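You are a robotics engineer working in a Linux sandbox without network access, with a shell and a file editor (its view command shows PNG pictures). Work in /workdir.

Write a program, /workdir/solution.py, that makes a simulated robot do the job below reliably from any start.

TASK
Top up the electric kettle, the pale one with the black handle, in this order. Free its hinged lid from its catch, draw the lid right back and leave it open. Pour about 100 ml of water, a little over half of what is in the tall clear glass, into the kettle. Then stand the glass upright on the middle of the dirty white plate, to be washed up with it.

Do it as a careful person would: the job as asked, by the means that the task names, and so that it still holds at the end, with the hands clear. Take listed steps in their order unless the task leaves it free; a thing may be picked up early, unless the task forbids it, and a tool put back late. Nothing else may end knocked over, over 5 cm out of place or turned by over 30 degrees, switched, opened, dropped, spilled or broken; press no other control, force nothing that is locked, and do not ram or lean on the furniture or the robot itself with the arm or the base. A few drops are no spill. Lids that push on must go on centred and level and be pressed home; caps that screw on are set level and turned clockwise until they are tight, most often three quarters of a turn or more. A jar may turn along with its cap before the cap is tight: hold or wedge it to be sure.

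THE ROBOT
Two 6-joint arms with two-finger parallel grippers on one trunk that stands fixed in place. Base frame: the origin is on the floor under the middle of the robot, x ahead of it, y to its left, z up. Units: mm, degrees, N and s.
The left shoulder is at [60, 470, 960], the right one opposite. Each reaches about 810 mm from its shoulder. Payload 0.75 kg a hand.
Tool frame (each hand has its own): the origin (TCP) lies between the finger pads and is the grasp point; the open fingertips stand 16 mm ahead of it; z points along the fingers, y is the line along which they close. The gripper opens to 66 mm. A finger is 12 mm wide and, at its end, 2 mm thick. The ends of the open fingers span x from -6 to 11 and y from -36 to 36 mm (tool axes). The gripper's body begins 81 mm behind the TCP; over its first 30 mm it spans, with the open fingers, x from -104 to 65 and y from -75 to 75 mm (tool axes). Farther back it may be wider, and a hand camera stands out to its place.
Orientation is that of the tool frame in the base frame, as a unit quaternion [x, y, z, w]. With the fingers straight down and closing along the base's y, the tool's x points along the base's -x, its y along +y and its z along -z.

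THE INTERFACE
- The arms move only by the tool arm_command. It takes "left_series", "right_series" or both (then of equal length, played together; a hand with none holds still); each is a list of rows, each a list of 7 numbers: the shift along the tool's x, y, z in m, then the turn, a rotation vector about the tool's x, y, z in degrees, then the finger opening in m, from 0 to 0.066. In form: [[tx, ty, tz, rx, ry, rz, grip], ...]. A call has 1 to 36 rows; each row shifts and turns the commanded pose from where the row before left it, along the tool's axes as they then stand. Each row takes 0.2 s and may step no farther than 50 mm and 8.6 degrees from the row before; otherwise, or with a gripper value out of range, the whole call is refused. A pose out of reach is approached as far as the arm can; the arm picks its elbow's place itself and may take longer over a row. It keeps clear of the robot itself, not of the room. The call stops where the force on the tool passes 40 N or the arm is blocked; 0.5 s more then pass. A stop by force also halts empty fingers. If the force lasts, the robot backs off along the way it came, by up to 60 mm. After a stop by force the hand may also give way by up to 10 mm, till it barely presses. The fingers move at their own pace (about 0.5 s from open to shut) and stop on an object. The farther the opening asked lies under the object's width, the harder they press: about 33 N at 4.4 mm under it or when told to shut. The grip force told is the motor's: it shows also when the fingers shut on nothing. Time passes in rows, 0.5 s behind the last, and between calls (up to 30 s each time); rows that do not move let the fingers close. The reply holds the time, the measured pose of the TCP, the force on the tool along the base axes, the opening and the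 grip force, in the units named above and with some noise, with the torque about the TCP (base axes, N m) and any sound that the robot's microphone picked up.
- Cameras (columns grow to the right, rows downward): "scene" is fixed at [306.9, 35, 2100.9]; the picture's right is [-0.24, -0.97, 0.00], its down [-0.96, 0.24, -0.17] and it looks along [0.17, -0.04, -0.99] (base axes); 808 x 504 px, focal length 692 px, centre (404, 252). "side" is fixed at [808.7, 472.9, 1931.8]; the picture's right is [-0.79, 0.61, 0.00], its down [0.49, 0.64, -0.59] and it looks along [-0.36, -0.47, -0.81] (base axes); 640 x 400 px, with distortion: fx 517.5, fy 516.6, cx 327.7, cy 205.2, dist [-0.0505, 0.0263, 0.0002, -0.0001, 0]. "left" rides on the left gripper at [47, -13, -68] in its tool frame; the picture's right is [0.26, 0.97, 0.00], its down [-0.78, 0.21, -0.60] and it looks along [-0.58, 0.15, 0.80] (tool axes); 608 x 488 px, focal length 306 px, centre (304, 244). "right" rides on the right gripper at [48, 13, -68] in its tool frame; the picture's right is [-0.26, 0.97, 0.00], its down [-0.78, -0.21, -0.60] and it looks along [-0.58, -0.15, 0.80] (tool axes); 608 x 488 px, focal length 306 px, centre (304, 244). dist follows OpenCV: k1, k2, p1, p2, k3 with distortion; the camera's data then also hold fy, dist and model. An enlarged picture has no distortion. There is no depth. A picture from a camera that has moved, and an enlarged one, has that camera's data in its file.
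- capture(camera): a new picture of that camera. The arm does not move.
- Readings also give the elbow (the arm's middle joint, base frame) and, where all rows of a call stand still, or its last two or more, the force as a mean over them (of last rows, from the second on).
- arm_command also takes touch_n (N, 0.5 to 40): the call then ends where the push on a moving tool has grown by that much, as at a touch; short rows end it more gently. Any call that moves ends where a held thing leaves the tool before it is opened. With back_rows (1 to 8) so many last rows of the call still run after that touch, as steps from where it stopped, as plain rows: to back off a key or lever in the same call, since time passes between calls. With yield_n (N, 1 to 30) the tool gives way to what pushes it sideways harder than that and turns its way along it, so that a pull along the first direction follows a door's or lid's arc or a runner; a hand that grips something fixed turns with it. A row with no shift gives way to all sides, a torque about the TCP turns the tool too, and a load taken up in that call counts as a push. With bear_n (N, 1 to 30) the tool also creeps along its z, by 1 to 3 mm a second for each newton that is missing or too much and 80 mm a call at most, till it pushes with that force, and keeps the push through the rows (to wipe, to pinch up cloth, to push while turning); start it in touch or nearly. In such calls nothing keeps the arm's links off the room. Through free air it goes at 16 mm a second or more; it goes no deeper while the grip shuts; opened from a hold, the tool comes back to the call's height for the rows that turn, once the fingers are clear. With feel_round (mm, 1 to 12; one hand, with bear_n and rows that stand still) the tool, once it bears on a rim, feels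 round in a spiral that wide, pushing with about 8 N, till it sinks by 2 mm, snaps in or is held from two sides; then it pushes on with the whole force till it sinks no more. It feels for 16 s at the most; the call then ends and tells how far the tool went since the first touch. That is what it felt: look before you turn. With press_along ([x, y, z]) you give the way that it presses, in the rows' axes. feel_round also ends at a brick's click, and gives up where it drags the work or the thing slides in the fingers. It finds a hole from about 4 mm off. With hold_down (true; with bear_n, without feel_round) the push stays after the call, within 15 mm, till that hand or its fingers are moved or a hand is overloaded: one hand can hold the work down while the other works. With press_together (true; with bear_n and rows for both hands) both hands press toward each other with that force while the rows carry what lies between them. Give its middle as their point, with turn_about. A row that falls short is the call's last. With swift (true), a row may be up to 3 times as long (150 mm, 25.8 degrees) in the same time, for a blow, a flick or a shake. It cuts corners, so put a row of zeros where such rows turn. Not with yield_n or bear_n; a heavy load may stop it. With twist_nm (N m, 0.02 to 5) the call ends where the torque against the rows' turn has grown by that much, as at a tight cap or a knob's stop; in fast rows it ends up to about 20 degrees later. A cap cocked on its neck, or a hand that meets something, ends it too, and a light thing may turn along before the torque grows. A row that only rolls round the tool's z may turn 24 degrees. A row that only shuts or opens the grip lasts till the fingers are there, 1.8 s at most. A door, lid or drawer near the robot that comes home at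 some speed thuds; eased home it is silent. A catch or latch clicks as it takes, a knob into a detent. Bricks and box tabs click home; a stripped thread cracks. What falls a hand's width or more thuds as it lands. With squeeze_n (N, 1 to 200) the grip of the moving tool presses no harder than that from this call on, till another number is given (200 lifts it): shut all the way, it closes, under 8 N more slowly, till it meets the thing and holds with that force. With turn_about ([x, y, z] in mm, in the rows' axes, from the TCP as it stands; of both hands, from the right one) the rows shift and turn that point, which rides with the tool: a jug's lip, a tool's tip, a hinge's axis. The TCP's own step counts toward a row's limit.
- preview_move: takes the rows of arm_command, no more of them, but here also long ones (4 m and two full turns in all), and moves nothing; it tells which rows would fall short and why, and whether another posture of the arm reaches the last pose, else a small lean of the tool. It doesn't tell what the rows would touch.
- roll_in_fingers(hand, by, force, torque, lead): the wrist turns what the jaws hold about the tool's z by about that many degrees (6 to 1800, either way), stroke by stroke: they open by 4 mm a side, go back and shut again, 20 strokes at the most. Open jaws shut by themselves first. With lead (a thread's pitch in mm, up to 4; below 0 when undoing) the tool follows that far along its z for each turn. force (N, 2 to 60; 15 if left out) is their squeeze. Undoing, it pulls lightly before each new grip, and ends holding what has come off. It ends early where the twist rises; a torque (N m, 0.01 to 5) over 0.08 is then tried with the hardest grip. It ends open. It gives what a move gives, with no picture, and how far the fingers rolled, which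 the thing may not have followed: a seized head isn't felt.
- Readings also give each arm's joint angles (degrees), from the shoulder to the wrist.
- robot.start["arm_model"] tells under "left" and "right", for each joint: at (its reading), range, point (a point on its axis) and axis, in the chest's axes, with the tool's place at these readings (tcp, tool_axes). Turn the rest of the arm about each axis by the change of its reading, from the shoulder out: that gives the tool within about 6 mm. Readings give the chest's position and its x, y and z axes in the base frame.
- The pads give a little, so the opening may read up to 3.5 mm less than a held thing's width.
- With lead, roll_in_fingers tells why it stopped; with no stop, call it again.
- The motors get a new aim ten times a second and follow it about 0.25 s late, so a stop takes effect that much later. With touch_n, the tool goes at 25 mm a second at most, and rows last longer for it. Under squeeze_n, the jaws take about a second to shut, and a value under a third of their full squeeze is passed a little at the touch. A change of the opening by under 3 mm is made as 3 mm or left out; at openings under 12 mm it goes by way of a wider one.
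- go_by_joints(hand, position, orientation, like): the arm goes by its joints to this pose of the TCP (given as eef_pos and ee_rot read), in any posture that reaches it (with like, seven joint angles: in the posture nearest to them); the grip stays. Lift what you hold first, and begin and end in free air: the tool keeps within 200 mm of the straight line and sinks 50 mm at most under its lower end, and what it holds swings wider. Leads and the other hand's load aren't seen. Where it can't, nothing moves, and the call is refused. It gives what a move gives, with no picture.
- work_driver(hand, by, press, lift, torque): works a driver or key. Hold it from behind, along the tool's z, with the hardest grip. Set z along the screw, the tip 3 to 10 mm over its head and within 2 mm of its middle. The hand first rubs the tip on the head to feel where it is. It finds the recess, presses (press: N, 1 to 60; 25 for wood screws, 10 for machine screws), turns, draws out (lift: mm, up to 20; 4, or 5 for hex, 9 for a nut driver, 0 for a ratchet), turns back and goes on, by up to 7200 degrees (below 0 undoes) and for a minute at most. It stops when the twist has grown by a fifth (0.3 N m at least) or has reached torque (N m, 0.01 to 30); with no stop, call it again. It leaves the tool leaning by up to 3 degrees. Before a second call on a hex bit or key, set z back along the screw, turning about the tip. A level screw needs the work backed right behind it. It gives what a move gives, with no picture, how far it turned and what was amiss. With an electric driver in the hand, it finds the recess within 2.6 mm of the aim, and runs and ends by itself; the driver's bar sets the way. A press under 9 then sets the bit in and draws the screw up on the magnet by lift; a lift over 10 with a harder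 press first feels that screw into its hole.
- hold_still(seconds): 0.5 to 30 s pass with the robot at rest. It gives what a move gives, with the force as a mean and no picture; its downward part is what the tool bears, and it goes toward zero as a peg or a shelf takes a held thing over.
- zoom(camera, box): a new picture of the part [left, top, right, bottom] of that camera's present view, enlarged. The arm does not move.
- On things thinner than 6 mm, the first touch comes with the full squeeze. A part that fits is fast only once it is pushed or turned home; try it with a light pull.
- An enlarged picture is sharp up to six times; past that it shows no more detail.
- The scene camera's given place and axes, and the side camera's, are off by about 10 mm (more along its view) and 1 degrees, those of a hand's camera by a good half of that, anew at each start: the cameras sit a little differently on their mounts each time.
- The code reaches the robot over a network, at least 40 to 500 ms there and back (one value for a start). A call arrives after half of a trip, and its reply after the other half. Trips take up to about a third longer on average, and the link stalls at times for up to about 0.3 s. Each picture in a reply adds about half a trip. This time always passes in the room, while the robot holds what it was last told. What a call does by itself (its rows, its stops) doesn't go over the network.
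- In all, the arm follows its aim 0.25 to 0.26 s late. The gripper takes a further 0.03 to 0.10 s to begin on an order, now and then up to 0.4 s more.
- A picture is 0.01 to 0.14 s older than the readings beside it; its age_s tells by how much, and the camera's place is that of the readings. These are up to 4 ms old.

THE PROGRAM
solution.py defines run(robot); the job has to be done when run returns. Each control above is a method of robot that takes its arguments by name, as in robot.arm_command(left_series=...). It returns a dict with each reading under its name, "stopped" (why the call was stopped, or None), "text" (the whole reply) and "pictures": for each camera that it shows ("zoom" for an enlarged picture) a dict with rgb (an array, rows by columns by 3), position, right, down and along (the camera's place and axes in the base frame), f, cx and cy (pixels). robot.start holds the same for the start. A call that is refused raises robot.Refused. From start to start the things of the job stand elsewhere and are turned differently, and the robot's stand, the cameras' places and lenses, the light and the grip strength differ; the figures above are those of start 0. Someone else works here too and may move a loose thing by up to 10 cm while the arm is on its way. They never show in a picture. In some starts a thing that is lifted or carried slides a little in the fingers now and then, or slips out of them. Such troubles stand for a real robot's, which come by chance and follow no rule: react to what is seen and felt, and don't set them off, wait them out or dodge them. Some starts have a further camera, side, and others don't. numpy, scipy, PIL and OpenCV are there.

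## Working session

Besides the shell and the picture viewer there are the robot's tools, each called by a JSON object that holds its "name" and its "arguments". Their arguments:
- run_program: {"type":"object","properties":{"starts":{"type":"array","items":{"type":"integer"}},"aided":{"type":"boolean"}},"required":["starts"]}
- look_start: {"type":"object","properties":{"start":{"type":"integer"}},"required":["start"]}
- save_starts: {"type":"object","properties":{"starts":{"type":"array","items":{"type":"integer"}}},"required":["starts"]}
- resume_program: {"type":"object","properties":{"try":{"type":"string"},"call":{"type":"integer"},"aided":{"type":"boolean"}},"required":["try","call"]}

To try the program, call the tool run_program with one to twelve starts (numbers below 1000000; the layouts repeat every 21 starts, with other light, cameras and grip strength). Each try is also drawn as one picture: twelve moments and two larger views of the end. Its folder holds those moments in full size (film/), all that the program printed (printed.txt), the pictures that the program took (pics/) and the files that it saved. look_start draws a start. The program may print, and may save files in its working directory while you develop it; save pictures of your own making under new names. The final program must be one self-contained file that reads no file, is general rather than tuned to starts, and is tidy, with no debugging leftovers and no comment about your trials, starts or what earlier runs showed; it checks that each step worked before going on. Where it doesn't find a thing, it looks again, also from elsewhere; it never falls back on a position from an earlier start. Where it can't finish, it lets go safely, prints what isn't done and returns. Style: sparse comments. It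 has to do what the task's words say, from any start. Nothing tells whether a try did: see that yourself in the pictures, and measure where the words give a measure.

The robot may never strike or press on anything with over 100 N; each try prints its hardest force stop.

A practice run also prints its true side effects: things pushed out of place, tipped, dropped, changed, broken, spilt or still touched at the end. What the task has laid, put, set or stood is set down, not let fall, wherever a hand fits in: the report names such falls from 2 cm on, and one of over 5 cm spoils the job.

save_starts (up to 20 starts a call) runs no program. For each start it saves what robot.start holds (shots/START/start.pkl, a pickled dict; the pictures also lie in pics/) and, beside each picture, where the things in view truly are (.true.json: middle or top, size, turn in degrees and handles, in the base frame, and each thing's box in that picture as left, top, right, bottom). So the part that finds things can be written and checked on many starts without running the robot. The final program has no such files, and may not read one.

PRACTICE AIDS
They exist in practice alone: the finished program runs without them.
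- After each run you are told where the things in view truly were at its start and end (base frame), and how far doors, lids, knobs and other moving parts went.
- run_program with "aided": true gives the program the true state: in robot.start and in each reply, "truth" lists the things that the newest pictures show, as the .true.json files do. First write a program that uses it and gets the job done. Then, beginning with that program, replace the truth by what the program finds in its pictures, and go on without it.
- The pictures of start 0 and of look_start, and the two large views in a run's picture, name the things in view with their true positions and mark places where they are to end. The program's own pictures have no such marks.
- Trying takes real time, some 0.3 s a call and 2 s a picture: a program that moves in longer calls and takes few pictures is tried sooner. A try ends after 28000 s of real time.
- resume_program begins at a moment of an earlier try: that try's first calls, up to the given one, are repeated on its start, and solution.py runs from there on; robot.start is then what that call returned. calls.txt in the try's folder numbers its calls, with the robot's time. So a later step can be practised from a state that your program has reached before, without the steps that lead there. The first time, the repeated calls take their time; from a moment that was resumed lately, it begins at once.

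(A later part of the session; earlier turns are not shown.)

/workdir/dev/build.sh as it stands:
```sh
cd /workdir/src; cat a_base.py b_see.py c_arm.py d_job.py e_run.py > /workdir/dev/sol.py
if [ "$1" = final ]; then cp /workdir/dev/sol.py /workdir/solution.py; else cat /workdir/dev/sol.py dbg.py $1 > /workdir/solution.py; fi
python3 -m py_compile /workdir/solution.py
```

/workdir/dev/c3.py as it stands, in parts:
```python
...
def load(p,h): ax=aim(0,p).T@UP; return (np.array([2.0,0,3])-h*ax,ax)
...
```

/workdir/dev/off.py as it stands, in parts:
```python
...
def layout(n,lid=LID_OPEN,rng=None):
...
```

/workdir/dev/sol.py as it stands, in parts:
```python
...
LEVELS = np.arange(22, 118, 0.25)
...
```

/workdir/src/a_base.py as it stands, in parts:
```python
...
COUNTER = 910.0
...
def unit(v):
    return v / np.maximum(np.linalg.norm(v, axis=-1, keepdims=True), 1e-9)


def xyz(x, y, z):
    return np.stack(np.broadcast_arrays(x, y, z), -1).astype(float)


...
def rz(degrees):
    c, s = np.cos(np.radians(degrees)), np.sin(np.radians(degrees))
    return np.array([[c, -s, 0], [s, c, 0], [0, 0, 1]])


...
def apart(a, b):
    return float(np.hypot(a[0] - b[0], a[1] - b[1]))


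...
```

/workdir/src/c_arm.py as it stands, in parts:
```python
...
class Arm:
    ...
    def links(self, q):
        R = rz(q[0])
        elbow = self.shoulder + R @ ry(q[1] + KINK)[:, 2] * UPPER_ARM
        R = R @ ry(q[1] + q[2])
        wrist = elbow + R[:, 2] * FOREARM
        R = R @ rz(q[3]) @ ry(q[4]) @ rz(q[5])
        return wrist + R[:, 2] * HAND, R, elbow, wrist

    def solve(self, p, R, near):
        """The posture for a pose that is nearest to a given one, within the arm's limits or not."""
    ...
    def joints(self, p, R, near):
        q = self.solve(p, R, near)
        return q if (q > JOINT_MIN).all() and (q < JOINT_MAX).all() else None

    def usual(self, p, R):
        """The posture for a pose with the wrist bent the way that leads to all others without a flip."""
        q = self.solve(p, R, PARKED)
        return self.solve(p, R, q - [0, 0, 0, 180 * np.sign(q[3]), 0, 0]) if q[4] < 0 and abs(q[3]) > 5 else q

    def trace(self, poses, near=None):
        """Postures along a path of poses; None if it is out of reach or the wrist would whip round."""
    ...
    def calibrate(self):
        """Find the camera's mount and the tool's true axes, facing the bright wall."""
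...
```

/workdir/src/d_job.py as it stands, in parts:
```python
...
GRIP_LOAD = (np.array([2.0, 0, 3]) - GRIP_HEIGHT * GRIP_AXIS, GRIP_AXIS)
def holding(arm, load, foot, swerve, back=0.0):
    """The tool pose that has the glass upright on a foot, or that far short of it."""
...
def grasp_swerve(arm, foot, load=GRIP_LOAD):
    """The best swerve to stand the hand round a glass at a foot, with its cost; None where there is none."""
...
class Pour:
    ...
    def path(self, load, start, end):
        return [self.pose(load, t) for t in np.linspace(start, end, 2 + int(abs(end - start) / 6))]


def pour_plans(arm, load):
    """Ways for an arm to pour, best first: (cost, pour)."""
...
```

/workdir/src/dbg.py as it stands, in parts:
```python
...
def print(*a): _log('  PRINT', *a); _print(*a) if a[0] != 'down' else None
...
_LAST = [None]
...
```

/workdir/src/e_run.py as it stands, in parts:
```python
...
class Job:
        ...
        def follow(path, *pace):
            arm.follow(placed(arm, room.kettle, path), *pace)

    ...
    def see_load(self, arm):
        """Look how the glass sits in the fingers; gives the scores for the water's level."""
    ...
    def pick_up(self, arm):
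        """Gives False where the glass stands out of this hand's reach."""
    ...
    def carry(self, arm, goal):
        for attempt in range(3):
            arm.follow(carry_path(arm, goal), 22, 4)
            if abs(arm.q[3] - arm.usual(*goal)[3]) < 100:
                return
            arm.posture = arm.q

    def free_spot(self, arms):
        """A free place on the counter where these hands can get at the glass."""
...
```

```bash
cd /workdir; ls runs | tail -8; grep -n "STOPPED\|TROUBLE\|SOUND" runs/018_start*/log.txt | cut -c1-260; echo; grep -v "look " runs/018_start4/log.txt | cut -c1-210 | sed -n '/^take/,$p' | head -120
```

```text
016_start7
017_start1
017_start3
017_start4
017_start7
018_start3
018_start4
018_start7
runs/018_start4/log.txt:98:  STOPPED stopped in row 2 (left hand): the force on the tool passed its limit at 40 N (the readings are from after the stop); the commanded pose is now the measured one
runs/018_start4/log.txt:99:  TROUBLE in follow the left arm was stopped: stopped in row 2 (left hand): the force on the tool passed its limit at 40 N (the readings are from after the stop); the commanded pose is now the measured one
runs/018_start4/log.txt:100:  TROUBLE in carry the left arm was stopped: stopped in row 2 (left hand): the force on the tool passed its limit at 40 N (the readings are from after the stop); the commanded pose is now the measured one
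runs/018_start4/log.txt:101:  TROUBLE in line_up the left arm was stopped: stopped in row 2 (left hand): the force on the tool passed its limit at 40 N (the readings are from after the stop); the commanded pose is now the measured one
runs/018_start4/log.txt:102:  TROUBLE in top_up the left arm was stopped: stopped in row 2 (left hand): the force on the tool passed its limit at 40 N (the readings are from after the stop); the commanded pose is now the measured one
runs/018_start4/log.txt:112:  STOPPED stopped in row 3 (left hand): the force on the tool passed its limit at 40 N (the readings are from after the stop); the commanded pose is now the measured one
runs/018_start4/log.txt:113:  TROUBLE in follow the left arm was stopped: stopped in row 3 (left hand): the force on the tool passed its limit at 40 N (the readings are from after the stop); the commanded pose is now the measured one
runs/018_start4/log.txt:114:  TROUBLE in set_down the left arm was stopped: stopped in row 3 (left hand): the force on the tool passed its limit at 40 N (the readings are from after the stop); the commanded pose is now the measured one
runs/018_start4/log.txt:115:  TROUBLE in let_go the left arm was stopped: stopped in row 3 (left hand): the force on the tool passed its limit at 40 N (the readings are from after the stop); the commanded pose is now the measured one
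runs/018_start4/log.txt:125:  STOPPED stopped in row 2 (left hand): the force on the tool passed its limit at 40 N (the readings are from after the stop); the commanded pose is now the measured one
runs/018_start4/log.txt:126:  TROUBLE in follow the left arm was stopped: stopped in row 2 (left hand): the force on the tool passed its limit at 40 N (the readings are from after the stop); the commanded pose is now the measured one
runs/018_start4/log.txt:127:  TROUBLE in set_down the left arm was stopped: stopped in row 2 (left hand): the force on the tool passed its limit at 40 N (the readings are from after the stop); the commanded pose is now the measured one
runs/018_start4/log.txt:128:  TROUBLE in let_go the left arm was stopped: stopped in row 2 (left hand): the force on the tool passed its limit at 40 N (the readings are from after the stop); the commanded pose is now the measured one

take left
pick_up left
see_glass left
  -> go_by_joints ('left', ([-70. ,  12.3,  62.1,  21.7,  63.8, -34.8]), ([-0.7,  1. ,  0.8]))
  -> go_by_joints ('left', ([-70.3,  22.3,  59.1,  22.5,  64. , -35.6]), ([-1. ,  1.3,  2.8]))
  #18 glass_outline [ 437.  -145.4  913.     0.     0.     0. ] sharp 0.30 true=True err [-1.  -1.4  3. ] tilt 0
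grasp left 18
  -> go_by_joints ('left', ([-72.6, -13.1,  61.1,  15.3,  61.6, -16.4]), ([-0. ,  1.6, -1.6]))
  -> go_by_joints ('left', ([ -76.8,   26.4,   73.7,  129.1,   22. , -123.2]), ([0.6, 1.3, 2. ]))
  -> go_by_joints ('left', ([ -69.4,   23.5,   98.6,  121.9,   29.4, -129.7]), ([-1.4, -0.7,  0.2]))
  -> follow ('left', ([ -69.4,   23.4,   98.7,  121.7,   29.6, -129.8]), ([-1.3,  0.2, -0.1]))
  #20 glass_outline [ 431.3 -145.6  911.6    0.     0.     0. ] sharp 0.22 true=True err [-6.7 -1.6  1.6] tilt 0
  -> follow ('left', ([ -67.9,   32.2,   86.8,  117.3,   27.7, -124.8]), ([-0.5,  0.7,  2.2]))
  #22 glass_outline [ 431.2 -145.8  911.4    0.     0.     0. ] sharp 0.25 true=True err [-6.8 -1.8  1.4] tilt 0
  -> follow ('left', ([ -66.6,   37.9,   77.1,  110. ,   25.5, -116.5]), ([0. , 0.6, 2.4]))
  #24 glass_outline [ 432.2 -146.5  911.6    0.     0.     0. ] sharp 0.21 true=True err [-5.8 -2.5  1.6] tilt 0
  -> follow ('left', ([ -66.4,   38.3,   76. ,  109.1,   25.2, -115.3]), ([0.6, 1.1, 3.4]))
  -> settle ('left', ([ -66.4,   38.6,   75.9,  109.4,   25.2, -115.7]), ([0.6, 0.3, 1.5]), ([-0.1, -0.1,  0.4]), 'lead', ([-0.6, 14.2, -4.3]))
  -> follow ('left', ([ -65.4,   44.5,   64.9,   98.9,   24.1, -104. ]), ([-0.6,  1.2,  1.8]))
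  -> set_grip 60.7
  #26 held_outline [ 433.4 -147.2  914.9   -0.3    0.5   -0. ] sharp 0.16 true=True err [-5.  -2.9  4.9] tilt 0
  #27 level 79.5 ml 165.7 score 0.51
  -> see_load [(([0.5, 0.8, 4.5]), ([-55.8,   0.7, -12.9]), 60.7)]
  -> follow ('left', ([-65.4,  44.5,  60.3,  80.4,  23.8, -84.5]), ([  0.6,  -2.4, -37. ]))
  #29 held_outline [ 430.2 -146.5  924.2    2.5    3.2   -0. ] sharp 0.18 true=True err [-4.6 -2.7  3. ] tilt 4
  #30 level 81.8 ml 171.4 score 0.49
  -> see_load [(([2.8, 0.4, 4.7]), ([-55.6,  -0. , -13.9]), 60.7)]
line_up left
  likeness 1.0
carry left
  STOPPED stopped in row 2 (left hand): the force on the tool passed its limit at 40 N (the readings are from after the stop); the commanded pose is now the measured one
  TROUBLE in follow the left arm was stopped: stopped in row 2 (left hand): the force on the tool passed its limit at 40 N (the readings are from after the stop); the commanded pose is now the measured one
  TROUBLE in carry the left arm was stopped: stopped in row 2 (left hand): the force on the tool passed its limit at 40 N (the readings are from after the stop); the commanded pose is now the measured one
  TROUBLE in line_up the left arm was stopped: stopped in row 2 (left hand): the force on the tool passed its limit at 40 N (the readings are from after the stop); the commanded pose is now the measured one
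  TROUBLE in top_up the left arm was stopped: stopped in row 2 (left hand): the force on the tool passed its limit at 40 N (the readings are from after the stop); the commanded pose is now the measured one
let_go
  -> go_by_joints ('left', ([-65.4,  44.4,  59.8,  75.5,  24.2, -79.9]), ([-0. , -0.5, -9.4]))
set_down left [ 399. -140.  910.]
carry left
  -> follow ('left', ([-71.4,  44.2,  62. ,  84. ,  38.7, -91.4]), ([  0.7,  -2.2, -38.3]))
  #32 held_outline [ 399.4 -139.   921.9    2.9    0.4   -0. ] sharp 0.17 true=True err [-5.  -2.7  2.8] tilt 3
  #33 level 82.2 ml 172.7 score 0.55
  -> see_load [(([3.2, 0.2, 5.1]), ([-55.5,  -0.1, -14.2]), 60.7)]
  STOPPED stopped in row 3 (left hand): the force on the tool passed its limit at 40 N (the readings are from after the stop); the commanded pose is now the measured one
  TROUBLE in follow the left arm was stopped: stopped in row 3 (left hand): the force on the tool passed its limit at 40 N (the readings are from after the stop); the commanded pose is now the measured one
  TROUBLE in set_down the left arm was stopped: stopped in row 3 (left hand): the force on the tool passed its limit at 40 N (the readings are from after the stop); the commanded pose is now the measured one
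  TROUBLE in let_go the left arm was stopped: stopped in row 3 (left hand): the force on the tool passed its limit at 40 N (the readings are from after the stop); the commanded pose is now the measured one
let_go
  -> go_by_joints ('left', ([-71.4,  44.1,  61.6,  81.1,  39. , -88.9]), ([ -0.3,  -0.7, -11. ]))
set_down left [ 399. -140.  910.]
carry left
  -> follow ('left', ([-71.7,  43.8,  61. ,  81.1,  39.3, -89.4]), ([ -1.4,  -3.3, -32.3]))
  #35 held_outline [ 395.7 -140.2  928.9    2.6    1.9   -0. ] sharp 0.17 true=True err [-4.7 -3.6  3.7] tilt 3
  #36 level 81.8 ml 171.4 score 0.56
  -> see_load [(([2.5, 0.1, 5.2]), ([-55.5,  -0.3, -14.1]), 60.7)]
  STOPPED stopped in row 2 (left hand): the force on the tool passed its limit at 40 N (the readings are from after the stop); the commanded pose is now the measured one
  TROUBLE in follow the left arm was stopped: stopped in row 2 (left hand): the force on the tool passed its limit at 40 N (the readings are from after the stop); the commanded pose is now the measured one
  TROUBLE in set_down the left arm was stopped: stopped in row 2 (left hand): the force on the tool passed its limit at 40 N (the readings are from after the stop); the commanded pose is now the measured one
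  TROUBLE in let_go the left arm was stopped: stopped in row 2 (left hand): the force on the tool passed its limit at 40 N (the readings are from after the stop); the commanded pose is now the measured one
let_go
  -> go_by_joints ('left', ([-71.7,  43.5,  60.6,  78.6,  39.4, -87.2]), ([-0.2, -0.9, -8.4]))
set_down left [ 399. -140.  910.]
carry left
  -> follow ('left', ([-71.4,  43.1,  61.2,  82.7,  39.3, -90.8]), ([  1.9,  -1.7, -21.8]))
  #38 held_outline [ 400.  -139.6  938.7    1.7    0.9    0. ] sharp 0.18 true=True err [-4.8 -3.8  3.7] tilt 2
  #39 level 82.0 ml 172.1 score 0.57
  -> see_load [(([2.7, 0.2, 5.4]), ([-55.6,  -0.4, -13.8]), 60.7)]
  -> follow ('left', ([-71.5,  43.1,  64.3,  88.3,  39. , -98.7]), ([0.9, 1.4, 1.2]))
  -> settle ('left', ([-71.5,  43.1,  64.3,  88.3,  39. , -98.7]), ([0.9, 1.4, 1.2]), ([ 0.2, -0.5,  0.7]), 'lead', ([-0.6, 12. ,  4.3]))
  -> follow ('left', ([ -71.6,   44.2,   65.6,   92.6,   38.9, -102.9]), ([-0.1,  0.4,  7.3]))
  PRINT down 4 7.3
  -> set_grip 66.0
  -> follow ('left', ([ -74.3,   36.4,   79.5,   98.8,   40.1, -112.2]), ([-0.5,  0.4,  1.2]))
  -> follow ('left', ([ -78.7,   24. ,   96.8,  103. ,   42.3, -118.6]), ([0.1, 1.8, 1.6]))
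  -> set_grip 66.0
  -> set_grip 66.0
  -> go_by_joints ('left', ([ -78.7,    3.8,  103.1,  103.2,   42.4, -119.1]), ([-0.3,  1.4,  0.7]))
  REFUSED go_by_joints it found no way there; nothing moved
  -> go_by_joints ('left', ([-39.3, -36.3, 112.8,  51.6,  46.8, -59.9]), ([-1.2, -0.1,  0.2]))
  REFUSED go_by_joints it found no way there; nothing moved
  REFUSED go_by_joints it found no way there; nothing moved
  -> go_by_joints ('left', ([-29.5, -46.4, 115.3,  38.7,  47.7, -44.8]), ([-0.5, -0.4, -0.1]))
  -> go_by_joints ('left', ([-18.6, -56. , 117.3,  24.4,  49.4, -28.7]), ([-0.1,  0.6, -1. ]))
  -> go_by_joints ('left', ([-18.6, -56. , 117.3,  24.4,  49.4, -28.7]), ([-0.1,  0.6, -1. ]))
  REFUSED go_by_joints it found no way there; nothing moved
  -> go_by_joints ('left', ([-14.2, -66. , 119.7,  18. ,  51.8, -19.2]), ([-0.4,  0.2, -0.9]))
  -> go_by_joints ('left', ([ -0.3, -76.1, 121.8,   0.5,  52.1,  -0.5]), ([-1.6,  0.6,  1.2]))
  -> go_by_joints ('left', ([ -0.3, -76.1, 121.8,   0.5,  52.1,  -0.5]), ([-1.6,  0.6,  1.2]))
  -> go_by_joints ('left', ([ -0.3, -76.1, 121.8,   0.5,  52.1,  -0.5]), ([-1.6,  0.6,  1.2]))
  -> go_by_joints ('left', ([ -0.3, -76.1, 121.8,   0.5,  52.1,  -0.5]), ([-1.6,  0.6,  1.2]))
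  -> go_by_joints ('left', ([ -0.2, -56.1, 116.1,   0.5,  52.1,  -0.1]), ([-1.2,  0.7, -0.7]))
  likeness 1.0
top_up
take left
pick_up left
see_glass left
  -> go_by_joints ('left', ([-73.5,   7. ,  69.2,  23.4,  62.6, -37. ]), ([-0.7,  0.5,  0.9]))
  -> go_by_joints ('left', ([-73.6,  16.9,  66.3,  23.4,  62.6, -37.2]), ([-1.1,  0.8,  2.3]))
  #41 glass_outline [ 401.9 -137.   913.6    0.     0.     0. ] sharp 0.28 true=True err [-1.1 -1.   3.6] tilt 0
grasp left 30
  -> go_by_joints ('left', ([ -78.4,   24.3,   96.7,  103. ,   43.2, -118.4]), ([0.2, 2.1, 1.3]))
  -> follow ('left', ([ -78.4,   24.4,   96.8,  103.1,   43.2, -118.4]), ([-0.1,  1.9,  0.7]))
  #43 glass_outline [ 397.  -138.2  912.1    0.     0.     0. ] sharp 0.23 true=True err [-6.  -2.2  2.1] tilt 0
  -> follow ('left', ([ -75.7,   32.9,   85.7,  101.9,   41.5, -116. ]), ([-0.6,  1.1,  1.5]))
  #45 glass_outline [ 396.5 -138.3  911.9    0.     0.     0. ] sharp 0.22 true=True err [-6.5 -2.3  1.9] tilt 0
  -> follow ('left', ([ -73.6,   37.8,   77.1,   98.1,   39.9, -110.6]), ([-0.2,  1.8,  3.3]))
  #47 glass_outline [ 398.  -139.1  912.7    0.     0.     0. ] sharp 0.22 true=True err [-5.  -3.1  2.7] tilt 0
  -> follow ('left', ([ -73.4,   38.6,   75.5,   97.2,   39.8, -109.4]), ([-0. ,  0.3,  2.8]))
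  -> settle ('left', ([ -73.4,   39. ,   75.4,   97.2,   39.8, -109.4]), ([ 0.1, -0.1,  0. ]), ([-0. , -0. ,  0.1]), 'lead', ([ 1.2, 13.3, -4.3]))
  -> follow ('left', ([ -71.4,   44. ,   65.3,   91.6,   38.9, -101.9]), ([0.3, 1.3, 4. ]))
  -> set_grip 60.9
  #49 held_outline [ 397.9 -138.6  915.4    0.1    0.8   -0. ] sharp 0.16 true=True err [-5.1 -3.8  5.4] tilt 0
  #50 level 80.0 ml 167.0 score 0.56
  -> see_load [(([3.7, 0.2, 3.6]), ([-55.7,  -0.2, -13.3]), 60.9)]
  -> follow ('left', ([-71.4,  41.4,  61.7,  82.9,  39. , -90.9]), ([ 0.4,  0.5, -5.4]))
  #52 held_outline [ 397.6 -138.6  954.5   -0.1    0.7    0. ] sharp 0.16 true=True err [-4.6 -3.4  3.5] tilt 1
  #53 level 81.5 ml 170.8 score 0.54
  -> see_load [(([5.4, 0.4, 3.8]), ([-55.6,   0. , -14. ]), 60.9)]
line_up left
  likeness 1.0
```

```bash
cd /workdir; ls runs/018_start4 runs/018_start4/film; cat > dev/rec.py <<'E'
import sys,pickle,numpy as np
sys.path.insert(0,'/workdir/dev'); import sol
np.set_printoptions(suppress=True,precision=1,linewidth=200)
R=pickle.load(open(f'/workdir/runs/{sys.argv[1]}/rec.pkl','rb'))
a=int(sys.argv[2]) if len(sys.argv)>2 else 0; b=int(sys.argv[3]) if len(sys.argv)>3 else len(R)
for i,r in list(enumerate(R))[a:b]:
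    arm=sol.Arm.__new__(sol.Arm); arm.shoulder=np.array([60,470*(1 if r['arm']=='left' else -1),960.])
    qs=arm.solve(*r['sent'],r['q'])
    print(i,r['arm'][0],r['n'],'L' if r['load'] else ' ',r['p'],r['q'],'dq',qs-r['q'],'F',r['force'])
E
python3 dev/rec.py 018_start4 | grep -n " L " | head -40; cat runs/018_start4/printed.txt | tail -20
```

```text
runs/018_start4:
calls.txt
film
film.png
log.txt
pics
printed.txt
rec.pkl
solution.py
views.pkl

runs/018_start4/film:
00_0s.png
01_15s.png
02_30s.png
03_37s.png
04_54s.png
05_73s.png
06_96s.png
07_112s.png
08_133s.png
09_155s.png
10_188s.png
11_214s.png
35:34 l 1 L [ 430.2 -144.8  984.4] [ -65.4   44.7   64.5   98.8   24.  -103.9] dq [ 0.2 -1.2 -1.   0.1 -0.1  0.2] F [-5.0, 7.0, -0.3]
36:35 l 8 L [ 430.9 -147.4  995.3] [-65.4  44.5  60.3  80.4  23.8 -84.5] dq [ 0.2 -6.7 -1.   0.2  0.1  0.1] F [9.5, -20.6, -22.5]
37:36 l 1 L [ 431.  -147.4  996.1] [-65.3  44.5  60.3  80.3  23.8 -84.5] dq [ 0.1 -6.7 -1.   0.3  0.1  0.1] F [9.8, -21.4, -23.5]
38:37 l 41 L [ 429.8 -146.4  992.5] [-65.4  44.4  60.9  80.2  23.9 -84.5] dq [-0.  -0.2  0.2  0.2 -0.  -0.3] F [-7.3, 18.1, -2.8]
39:38 l 6 L [ 396.2 -140.6  993.5] [-71.4  44.2  62.   84.   38.7 -91.4] dq [-0.3 -6.7 -1.3  0.8  0.7  0. ] F [9.4, -23.0, -22.9]
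40:39 l 1 L [ 396.3 -140.6  994.3] [-71.4  44.2  61.9  83.9  38.8 -91.4] dq [-0.3 -6.7 -1.2  0.9  0.6  0. ] F [9.8, -23.6, -23.5]
41:40 l 6 L [ 396.3 -138.4  991.1] [-71.5  44.1  62.5  83.7  39.1 -91.5] dq [ 0.1 -0.2  0.2  0.3 -0.1 -0.3] F [-5.9, 13.5, -3.1]
42:41 l 5 L [ 393.9 -141.3 1000.1] [-71.7  43.8  61.   81.1  39.3 -89.4] dq [ 0.3 -6.4 -0.8  1.3  0.  -0.7] F [8.2, -20.9, -21.4]
43:42 l 1 L [ 394.3 -141.3 1000.7] [-71.7  43.8  60.9  81.1  39.3 -89.4] dq [ 0.3 -6.4 -0.7  1.3  0.  -0.7] F [7.1, -21.4, -21.3]
44:43 l 6 L [ 393.5 -139.6  997.2] [-71.7  43.7  61.5  81.   39.3 -89.6] dq [ 0.  -0.2  0.3  0.1 -0.  -0.2] F [-6.8, 21.6, -4.7]
45:44 l 4 L [ 397.1 -139.6 1009.9] [-71.4  43.1  61.2  82.7  39.3 -90.8] dq [-0.1 -5.7 -0.6  0.9  0.  -0.6] F [3.7, -13.9, -18.2]
46:45 l 1 L [ 397.1 -139.5 1010.7] [-71.4  43.1  61.2  82.6  39.3 -90.8] dq [-0.1 -5.7 -0.6  1.   0.  -0.6] F [3.3, -14.1, -17.5]
47:46 l 6 L [ 395.9 -136.4  999.1] [-71.5  43.1  64.3  88.3  39.  -98.7] dq [-0.2 -1.2  0.   1.3  0.  -0.7] F [-0.1, -1.4, 2.1]
48:47 l 9 L [ 394.9 -137.4  985.2] [ -71.6   44.2   65.6   92.6   38.9 -102.9] dq [-0.1 -0.8 -0.1  0.3  0.2 -0.7] F [1.6, -7.6, 2.8]
65:64 l 1 L [ 396.4 -137.6  987.9] [ -71.4   44.1   64.9   91.2   38.9 -101.3] dq [ 0.  -1.  -0.8  0.6  0.1 -0.6] F [-8.5, 20.9, -1.4]
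66:65 l 8 L [ 396.3 -137.4 1028. ] [-71.4  41.4  61.7  82.9  39.  -90.9] dq [-0.1 -4.  -1.4  0.4  0.4  0.1] F [1.4, -2.4, -13.5]
67:66 l 1 L [ 396.2 -137.5 1028.7] [-71.4  41.3  61.6  82.8  39.  -90.9] dq [-0.1 -3.9 -1.3  0.5  0.4  0.1] F [1.8, -2.8, -13.0]
68:67 l 47 L [ 507.3  223.4 1086.3] [ -9.5   9.8 101.5 -85.7  58.5 109.5] dq [ 0.  -0.3 -1.2 -0.8  0.3  0.1] F [-13.6, 4.4, -6.4]
69:68 l 8 L [ 508.7  223.  1086.7] [ -9.5  10.  101.2 -85.6  58.5 109.4] dq [ 0.  -0.5 -0.9 -0.9  0.3  0.2] F [-12.9, 4.5, -5.8]
70:69 l 1 L [ 508.8  223.  1086.8] [ -9.5  10.1 101.1 -85.6  58.5 109.4] dq [ 0.  -0.6 -0.8 -0.9  0.3  0.2] F [-12.9, 3.6, -5.2]
71:70 l 18 L [ 481.   186.2 1144.7] [-28.2  -2.8  94.9 -26.8  34.7  96.4] dq [-0.2 -3.1 -0.7 -0.1 -0.6  0.2] F [2.3, -0.9, -12.6]
72:71 l 1 L [ 481.1  186.4 1145.2] [-28.2  -2.8  94.8 -26.6  34.7  96.4] dq [-0.2 -3.1 -0.6 -0.3 -0.6  0.2] F [3.7, -1.3, -12.0]
73:72 l 18 L [ 511.5  222.4 1079.5] [ -9.4  11.2 101.8 -87.9  58.6 112.5] dq [ 0.1 -1.2  0.4 -1.4  0.3 -0.1] F [1.8, -2.3, 0.8]
    try: _run(_Spy(robot))
         ~~~~^^^^^^^^^^^^^
  File "solution.py", line 1503, in run
    trouble = job.work()
  File "solution.py", line 1489, in work
    steps[self.todo[0]]()
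    ~~~~~~~~~~~~~~~~~~~^^
  File "solution.py", line 1543, in g
    try: r = f(self, *a, **k)
             ~^^^^^^^^^^^^^^^
  File "solution.py", line 1443, in top_up
    reached = self.tip(arm, pour, tilt_keeping(self.full_ml - ml))
  File "solution.py", line 1543, in g
    try: r = f(self, *a, **k)
             ~^^^^^^^^^^^^^^^
  File "solution.py", line 1418, in tip
    tilt = target - 1.5 + (brim - true_tilt()).clip(-3, 3)
                          ^^^^^^^^^^^^^^^^^^^^^^^^^
AttributeError: 'float' object has no attribute 'clip'
```

```bash
cd /workdir; sed -n 1,200p runs/018_start4/calls.txt | cut -c1-150 | sed -n '70,135p'; head -40 runs/018_start4/printed.txt | cut -c1-200
```

```text
70 100.0 s arm_command
71 100.1 s capture
72 101.6 s arm_command
73 102.4 s arm_command
74 104.5 s arm_command
75 105.9 s arm_command
76 106.7 s arm_command
77 106.8 s capture
78 110.1 s arm_command
79 110.9 s arm_command
80 111.0 s capture
81 112.4 s capture
82 114.3 s arm_command
83 115.2 s go_by_joints
84 118.4 s arm_command
85 119.2 s arm_command
86 119.3 s capture
87 121.7 s arm_command
88 122.6 s go_by_joints
89 125.3 s arm_command
90 126.1 s arm_command
91 126.2 s capture
92 128.3 s arm_command
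93 129.2 s go_by_joints
94 131.8 s arm_command
95 132.7 s arm_command
96 132.8 s capture
97 136.0 s arm_command
98 138.4 s arm_command
99 139.6 s arm_command
100 141.9 s arm_command
101 143.7 s arm_command
102 144.9 s arm_command
103 146.1 s arm_command
104 147.4 s go_by_joints
105 149.3 s go_by_joints
106 150.6 s go_by_joints
107 151.7 s go_by_joints
108 152.9 s go_by_joints
109 153.9 s go_by_joints
110 155.2 s go_by_joints
111 155.3 s capture
112 161.7 s go_by_joints
113 162.7 s go_by_joints
114 163.5 s arm_command
115 163.6 s capture
116 167.3 s go_by_joints
117 168.6 s arm_command
118 169.4 s arm_command
119 169.5 s capture
120 171.9 s arm_command
121 172.7 s arm_command
122 172.8 s capture
123 174.6 s arm_command
124 175.5 s arm_command
125 175.6 s capture
126 177.2 s arm_command
127 178.0 s arm_command
128 180.0 s arm_command
129 181.4 s arm_command
130 182.3 s arm_command
131 182.4 s capture
132 185.9 s arm_command
133 186.7 s arm_command
134 186.8 s capture
135 188.3 s capture
Traceback (most recent call last):
  File "solution.py", line 1604, in run
    try: _run(_Spy(robot))
         ~~~~^^^^^^^^^^^^^
  File "solution.py", line 1503, in run
    trouble = job.work()
  File "solution.py", line 1489, in work
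    steps[self.todo[0]]()
    ~~~~~~~~~~~~~~~~~~~^^
  File "solution.py", line 1543, in g
    try: r = f(self, *a, **k)
             ~^^^^^^^^^^^^^^^
  File "solution.py", line 1443, in top_up
    reached = self.tip(arm, pour, tilt_keeping(self.full_ml - ml))
  File "solution.py", line 1543, in g
    try: r = f(self, *a, **k)
             ~^^^^^^^^^^^^^^^
  File "solution.py", line 1418, in tip
    tilt = target - 1.5 + (brim - true_tilt()).clip(-3, 3)
                          ^^^^^^^^^^^^^^^^^^^^^^^^^
AttributeError: 'float' object has no attribute 'clip'
```

View /workdir/runs/018_start4/film.png

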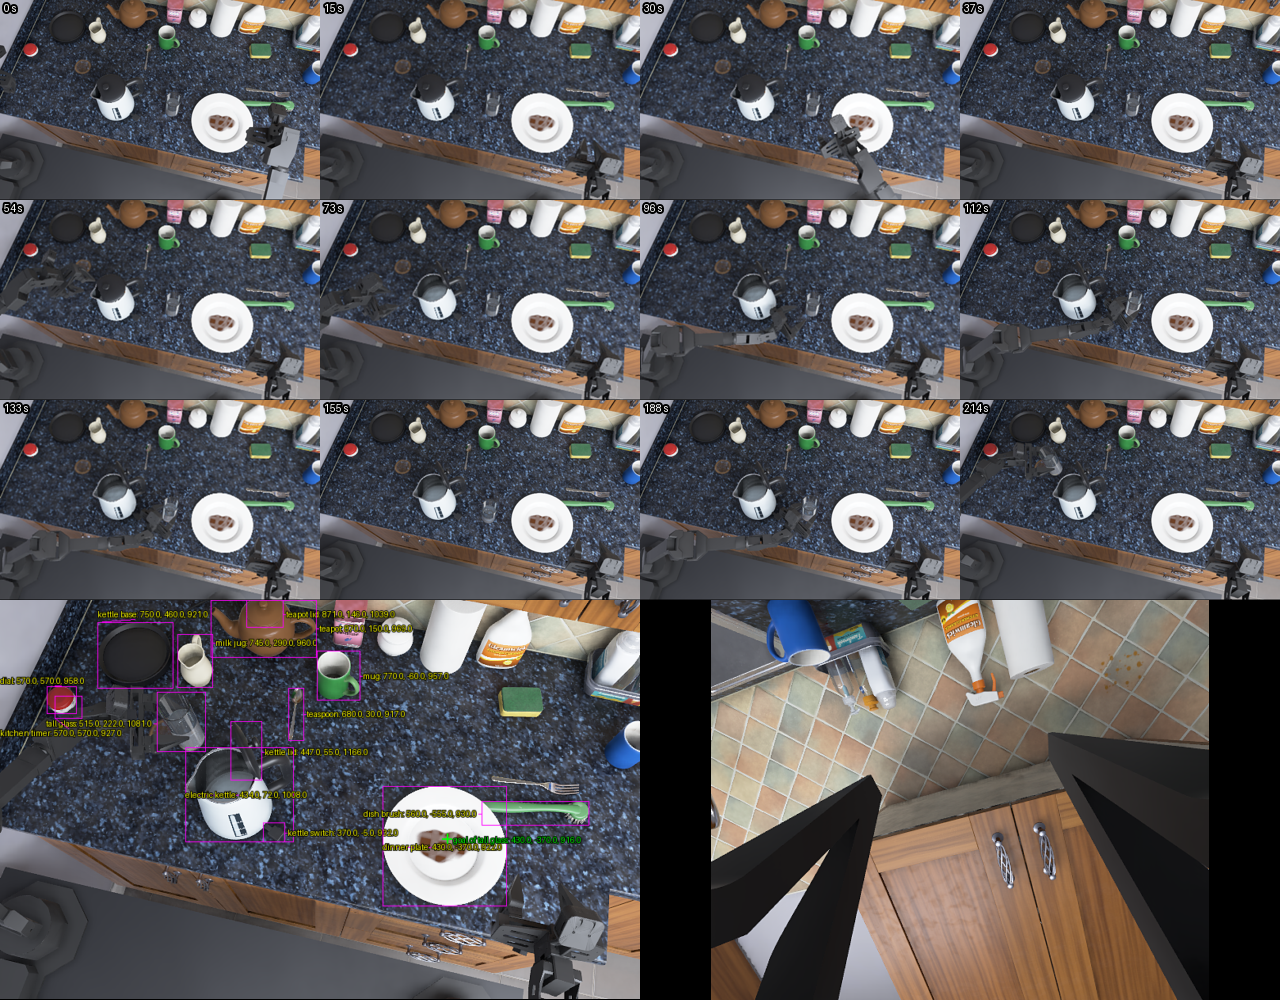

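```bash
cd /workdir; cat > dev/rec2.py <<'E'
import sys,pickle,glob,numpy as np
sys.path.insert(0,'/workdir/dev'); import sol
np.set_printoptions(suppress=True,precision=1,linewidth=200)
for f in sorted(glob.glob('/workdir/runs/*/rec.pkl')):
    if len(sys.argv)>1 and f.split('/')[3]<sys.argv[1]: continue
    R=pickle.load(open(f,'rb')); prev={}
    for i,r in enumerate(R):
        arm=sol.Arm.__new__(sol.Arm); arm.shoulder=np.array([60,470*(1 if r['arm']=='left' else -1),960.])
        if 'sent' not in r: break
        qs=arm.solve(*r['sent'],r['q']); dq=qs-r['q']
        p=prev.get(r['arm']); prev[r['arm']]=r
        if r['n']>1 and r['q'][1]>25 and dq[1]<-2.5:
            print(f.split('/')[3],i,r['arm'][0],r['n'],'L' if r['load'] else ' ','reach %d'%sol.apart(arm.links(r['q'])[3],arm.shoulder),'tcp %d'%sol.apart(r['p'],arm.shoulder),'q2 from %.1f'%(p['q'][1] if p else 0),r['q'][:3],'dq',dq[:3],'F',r['force'])
E
python3 dev/rec2.py 014 | cut -c1-190 | tail -70
```

```text
016_start3 35 l 7 L reach 489 tcp 664 q2 from 31.4 [-41.3  29.1  74.9] dq [-0.1 -4.1 -1. ] F [-0.5, 0.3, -14.5]
017_start1 58 l 8 L reach 511 tcp 684 q2 from 35.3 [-50.3  33.7  66.9] dq [ 0.1 -4.3 -0.8] F [1.6, -2.2, -14.1]
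017_start3 35 l 7 L reach 484 tcp 658 q2 from 30.2 [-41.3  28.   76.2] dq [-0.1 -4.1 -1. ] F [0.4, 0.1, -14.6]
017_start4 40 l 7 L reach 556 tcp 718 q2 from 45.6 [-64.4  45.6  45.4] dq [ 0.  -4.7 -0.9] F [2.5, -4.5, -13.4]
018_start3 35 l 8 L reach 478 tcp 657 q2 from 33.4 [-48.7  29.9  82.7] dq [-0.2 -4.  -1.2] F [0.6, -1.4, -14.0]
018_start4 35 l 8 L reach 543 tcp 720 q2 from 44.7 [-65.4  44.5  60.3] dq [ 0.2 -6.7 -1. ] F [9.5, -20.6, -22.5]
018_start4 38 l 6 L reach 540 tcp 697 q2 from 44.4 [-71.4  44.2  62. ] dq [-0.3 -6.7 -1.3] F [9.4, -23.0, -22.9]
018_start4 41 l 5 L reach 540 tcp 696 q2 from 44.1 [-71.7  43.8  61. ] dq [ 0.3 -6.4 -0.8] F [8.2, -20.9, -21.4]
018_start4 44 l 4 L reach 539 tcp 696 q2 from 43.7 [-71.4  43.1  61.2] dq [-0.1 -5.7 -0.6] F [3.7, -13.9, -18.2]
018_start4 49 l 8   reach 496 tcp 654 q2 from 44.2 [-74.3  36.4  79.5] dq [-0.1 -2.8  0.2] F [7.0, -18.7, -4.3]
018_start4 65 l 8 L reach 535 tcp 694 q2 from 44.1 [-71.4  41.4  61.7] dq [-0.1 -4.  -1.4] F [1.4, -2.4, -13.5]
```

```bash
cd /workdir; cat dev/off.py dev/c1.py
```

```text
import sys,glob,pickle,time,json; sys.path.insert(0,'/workdir/dev')
import numpy as np; np.set_printoptions(suppress=True,precision=1,linewidth=170)
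import sol
from sol import *
class Fake:
    class Refused(Exception): pass
    def __init__(s,n): s.start=pickle.load(open(f'/workdir/shots/{n}/start.pkl','rb')); s.start.setdefault('stopped',None)
def layout(n,lid=LID_OPEN,rng=None):
    T=json.load(open(f'/workdir/shots/{n}/pics/000_scene.true.json'));T={a['name']:a for a in (T if isinstance(T,list) else T['things'])}
    job=Job(Fake(n)); r=job.room; k=T['electric kettle']
    r.kettle=np.r_[np.array(k['centre'][:2])-28.5*rz(k['yaw'])[:2,0],COUNTER,0,0,k['yaw'],lid]
    r.plate=np.r_[T['dinner plate']['centre'][:2],COUNTER,0,0,0]; r.glass=np.r_[T['tall glass']['centre'][:2],COUNTER,0,0,0]; r.wall=r.plate[0]+560
    for a in job.arms:
        if rng is not None: a.fix=spin(rng.normal(0,1,3)*[1,1,3.5])
        put(a,a.links(PARKED)[:2],PARKED)
    if rng is not None: r.kettle[:3]+=rng.normal(0,1,3)*[5,5,3]
    return job
def put(arm,pose,near=PARKED):
    arm.p,arm.R=pose; arm.q=arm.solve(*pose,near); arm.rest()
from off import *
import re
def at(arm,pose): arm.p,arm.R=pose; arm.q=arm.usual(*pose); arm.rest()
def carry(arm,a,b):
    r=arm.room; at(arm,a); arm.load=GRIP_LOAD; r.held=True; t0=time.time()
    try: w=carry_path(arm,b); qs=arm.trace(w,arm.q); o=f'{len(w)}(g{arm.room_left(qs).min():.0f},w{np.abs(np.diff(qs[:,3])).max():.0f},{time.time()-t0:.0f}s)'
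    except Trouble as e: o='NOCARRY'
    arm.load=None; r.held=False; return o
def over(arm,foot):
    g=grasp_swerve(arm,foot); return g and holding(arm,GRIP_LOAD,foot+50*UP,g[1])
for n in range(int(sys.argv[1]),21,2):
    job=layout(n); r=job.room; L,R=job.arms; o=f'{n:2} grasp {[grasp_swerve(a,r.glass[:3]) for a in job.arms]}'.replace('np.float64','')
    o=re.sub(r'(\.\d)\d+',r'\1',o); plate=over(R,r.plate[:3]+6*UP)
    for arm in job.arms:
        pl=pour_plans(arm,GRIP_LOAD)
        if not pl: continue
        c,p=pl[0]; P=p.pose(GRIP_LOAD,0); o+=f' | {arm.name} {c:.1f}'
        if arm is L:
            try: ho=job.free_spot(job.arms); o+=f' HO {ho[:2]} {grasp_swerve(L,ho)[1]} {grasp_swerve(R,ho)[1]}'
            except Trouble: o+=' NO HO'; continue
            g=over(L,r.glass[:3])
            if g is None: o+=' pre '+carry(R,over(R,r.glass[:3]),over(R,ho)); g=over(L,ho)
            o+=' '+' '.join([carry(L,g,P),carry(L,P,over(L,ho)),carry(R,over(R,ho),plate)])
        else: o+=' '+' '.join([carry(R,over(R,r.glass[:3]),P),carry(R,P,plate)])
    print(o,flush=True)
```

```bash
cd /workdir/dev; cat > m1.py <<'E'
from off import *
def mom(arm,qs,m=0.41):
    out=[]
    for q in qs:
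        p,R,e,w=arm.links(q); d=rz(q[0])[:,0]
        out.append(0.8*(e-arm.shoulder)@d+0.847*(w-arm.shoulder)@d+(0.33+m)*(p-arm.shoulder)@d)
    return np.array(out)
def gm(arm,foot,m=0.41):
    g=grasp_swerve(arm,foot)
    return '   -     ' if g is None else '%4d(%3d)'%(mom(arm,[arm.usual(*holding(arm,GRIP_LOAD,foot,g[1]))],m)[0],g[1])
for n in range(int(sys.argv[1]),21,2):
    job=layout(n); r=job.room; L,R=job.arms
    o=f'{n:2} glass {r.glass[:2]} kettle {r.kettle[[0,1,5]]} plate {r.plate[:2]} L {gm(L,r.glass[:3])} R {gm(R,r.glass[:3])} plate {gm(R,r.plate[:3],.31)}'
    for arm in job.arms:
        pl=pour_plans(arm,GRIP_LOAD)
        if pl:
            qs=arm.trace(pl[0][1].path(GRIP_LOAD,0,80)); m=mom(arm,qs); o+=f' | {arm.name} {pl[0][0]:.1f} {m[0]:.0f} {m.max():.0f}'
    try: ho=job.free_spot(job.arms); o+=f' HO {ho[:2]} {gm(L,ho)} {gm(R,ho)}'
    except Trouble: o+=' noHO'
    print(o,flush=True)
E
(python3 m1.py 0 > m0.txt & python3 m1.py 1 > m1.txt; wait); sort -n m0.txt m1.txt
```

```text
 0 glass [626. -21.] kettle [581.1 209.7 -76. ] plate [ 558. -247.] L 1247( 18) R 1176(  0) plate  748(  0) | left 1.0 817 820 HO [528. -20.] 1081(  0) 1022(  0)
 1 glass [ 591. -119.] kettle [ 587.9  206.4 -106. ] plate [ 530. -370.] L    -      R  995(  0) plate  614(  0) | left 1.4 1068 1068 HO [525. -80.] 1171(  0)  933(  0)
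 2 glass [577. -19.] kettle [ 523.1  277.9 -141. ] plate [ 530. -270.] L 1167( 18) R 1099(  0) plate  677(  0) | left 3.1 1068 1068 HO [577. -19.] 1167( 18) 1099(  0)
 3 glass [559.  33.] kettle [584.3 237.2 -30. ] plate [ 580. -220.] L 1066( 18) R 1146(  0) plate  812(  0) | left 1.1 790 793 HO [550.  20.] 1056(  0) 1114(  0)
 4 glass [ 438. -144.] kettle [410.8 101.8 -53. ] plate [ 430. -370.] L 1187( 18) R  703(  0) plate  423(-18) | left 1.1 771 771 | right 11.9 1133 1133 HO [ 400. -140.] 1165( 30)  647(  0)
 5 glass [623. -15.] kettle [504.8 237.    8. ] plate [ 530. -270.] L 1234( 18) R 1179(  0) plate  677(  0) | left 0.9 844 844 HO [500. -40.] 1073(  0)  950(  0)
 6 glass [557. -41.] kettle [568.9 190.1 102. ] plate [ 530. -270.] L 1170( 18) R 1037(  0) plate  677(  0) | left 4.9 747 861 HO [500. -20.] 1041(  0)  980(  0)
 7 glass [ 519. -167.] kettle [367.2  36.8  37. ] plate [ 430. -370.] L    -      R  812(  0) plate  423(-18) | left 1.9 925 925 | right 0.8 1027 1027 noHO
 8 glass [429. -13.] kettle [403.3 175.1  14. ] plate [ 430. -270.] L  975( 30) R  891(  0) plate  487(  0) | left 1.1 671 671 | right 4.3 1048 1104 HO [400. -40.]  986( 30)  808(  0)
 9 glass [536.  29.] kettle [604.  324.6  86. ] plate [ 480. -220.] L 1021(  0) R 1107(  0) plate  631(  0) | left 1.9 995 995 HO [536.  29.] 1021(  0) 1107(  0)
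10 glass [ 409. -119.] kettle [ 366.5  104.  -178. ] plate [ 430. -370.] L    -      R  694(  0) plate  423(-18) | left 3.8 1017 1017 | right 14.9 871 993 HO [550.  80.] 1013(-30) 1220( 18)
11 glass [616.   0.] kettle [562.6 279.7 -22. ] plate [ 580. -220.] L 1187(  0) R 1187(  0) plate  812(  0) | left 1.1 828 828 HO [575.  20.] 1095(  0) 1151(  0)
12 glass [558. -77.] kettle [613.  307.5  90. ] plate [ 530. -270.] L 1212(  0) R  991(  0) plate  677(  0) | left 3.1 1038 1038 HO [550. -20.] 1114(  0) 1056(  0)
13 glass [578.   3.] kettle [557.6 201.8 159. ] plate [ 530. -270.] L 1163( 30) R 1132(  0) plate  677(  0) | left 8.0 1024 1024 HO [500. -20.] 1041(  0)  980(  0)
14 glass [645. -33.] kettle [564.9 279.1 168. ] plate [ 530. -270.] L 1280(  0) R 1192(  0) plate  677(  0) | left 7.7 971 971 HO [600. -20.] 1190(  0) 1135(  0)
15 glass [487. -61.] kettle [409.5 104.1  57. ] plate [ 430. -270.] L    -      R  900(  0) plate  487(  0) | left 2.1 985 985 | right 0.7 1088 1088 HO [400. -80.] 1056( 30)  742(  0)
16 glass [532. -69.] kettle [ 368.4   92.5 -105. ] plate [ 430. -320.] L    -      R  959(  0) plate  440(  0) | left 1.1 739 739 | right 12.0 1066 1066 HO [550.  80.] 1013(-30) 1220( 18)
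17 glass [604. -50.] kettle [528.7 212.8 -50. ] plate [ 530. -270.] L 1254( 18) R 1102(  0) plate  677(  0) | left 0.8 907 907 HO [500. -40.] 1073(  0)  950(  0)
18 glass [441. -75.] kettle [475.  114.5  88. ] plate [ 430. -320.] L 1095( 30) R  810(  0) plate  440(  0) | left 4.0 674 774 | right 3.2 954 1067 HO [425. -80.] 1059( 18)  778(  0)
19 glass [ 390. -185.] kettle [460.2  -8.6 111. ] plate [ 430. -370.] L 1213( 18) R  563(  0) plate  423(-18) | left 8.8 1029 1029 | right 1.1 990 990 HO [ 390. -160.] 1192( 30)  601(  0)
20 glass [ 481. -110.] kettle [381.5 108.5   1. ] plate [ 430. -370.] L    -      R  820(  0) plate  423(-18) | left 1.1 730 730 | right 1.7 1075 1075 HO [ 400. -120.] 1128( 30)  678(  0)
```

```bash
cd /workdir; sed -i 's/tilt = target - 1.5 + (brim - true_tilt()).clip(-3, 3)/tilt = target - 1.5 + np.clip(brim - true_tilt(), -3, 3)/' src/e_run.py
cat > dev/x_stall.py <<'E'

def _mom(arm,q,m=0.41):
    p,R,e,w=arm.links(q); d=rz(q[0])[:,0]
    return 0.8*(e-arm.shoulder)@d+0.847*(w-arm.shoulder)@d+(0.33+m)*(p-arm.shoulder)@d
def _run(robot):
    job=Job(robot); r=job.room; arm=job.right; k=_T['electric kettle']
    for a in job.arms: a.calibrate()
    r.kettle=np.r_[np.array(k['centre'][:2])-28.5*rz(k['yaw'])[:2,0],COUNTER,0,0,k['yaw'],0]
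    r.plate=np.r_[_T['dinner plate']['centre'][:2],COUNTER,0,0,0]; r.glass=np.r_[_T['tall glass']['centre'][:2],COUNTER,0,0,0]
    job.pick_up(arm); home=r.glass[:3].copy()
    print('level', LEVELS[job.see_load(arm).argmax()], 'grasp moment', round(_mom(arm,arm.q)), 'short', (arm.p-arm.goal[0])[2].round(1))
    d=unit((r.plate[:3]-arm.shoulder)*[1,1,0])
    def st(reach,up): return holding(arm,arm.load,xyz(*(arm.shoulder+d*reach)[:2],COUNTER+up),0)
    job.carry(arm,st(600,85))
    out=[]
    for reach in range(620,770,15):
        if arm.joints(*st(reach,125),arm.q) is None: break
        arm.follow([st(reach,85)],10); m=_mom(arm,arm.q); q2=arm.q[1]
        arm.follow([st(reach,115)],10)
        s=(arm.p-arm.goal[0])[2]; out.append(f'{m:.0f}:{s:.0f}/{_LAST[0]["right_force"][2]:.0f}')
        if s<-20: break
    print(' '.join(out))
    arm.follow([st(reach,85)],10)
E
sh dev/build.sh /workdir/dev/x_stall.py
```

```text
(no output)
```

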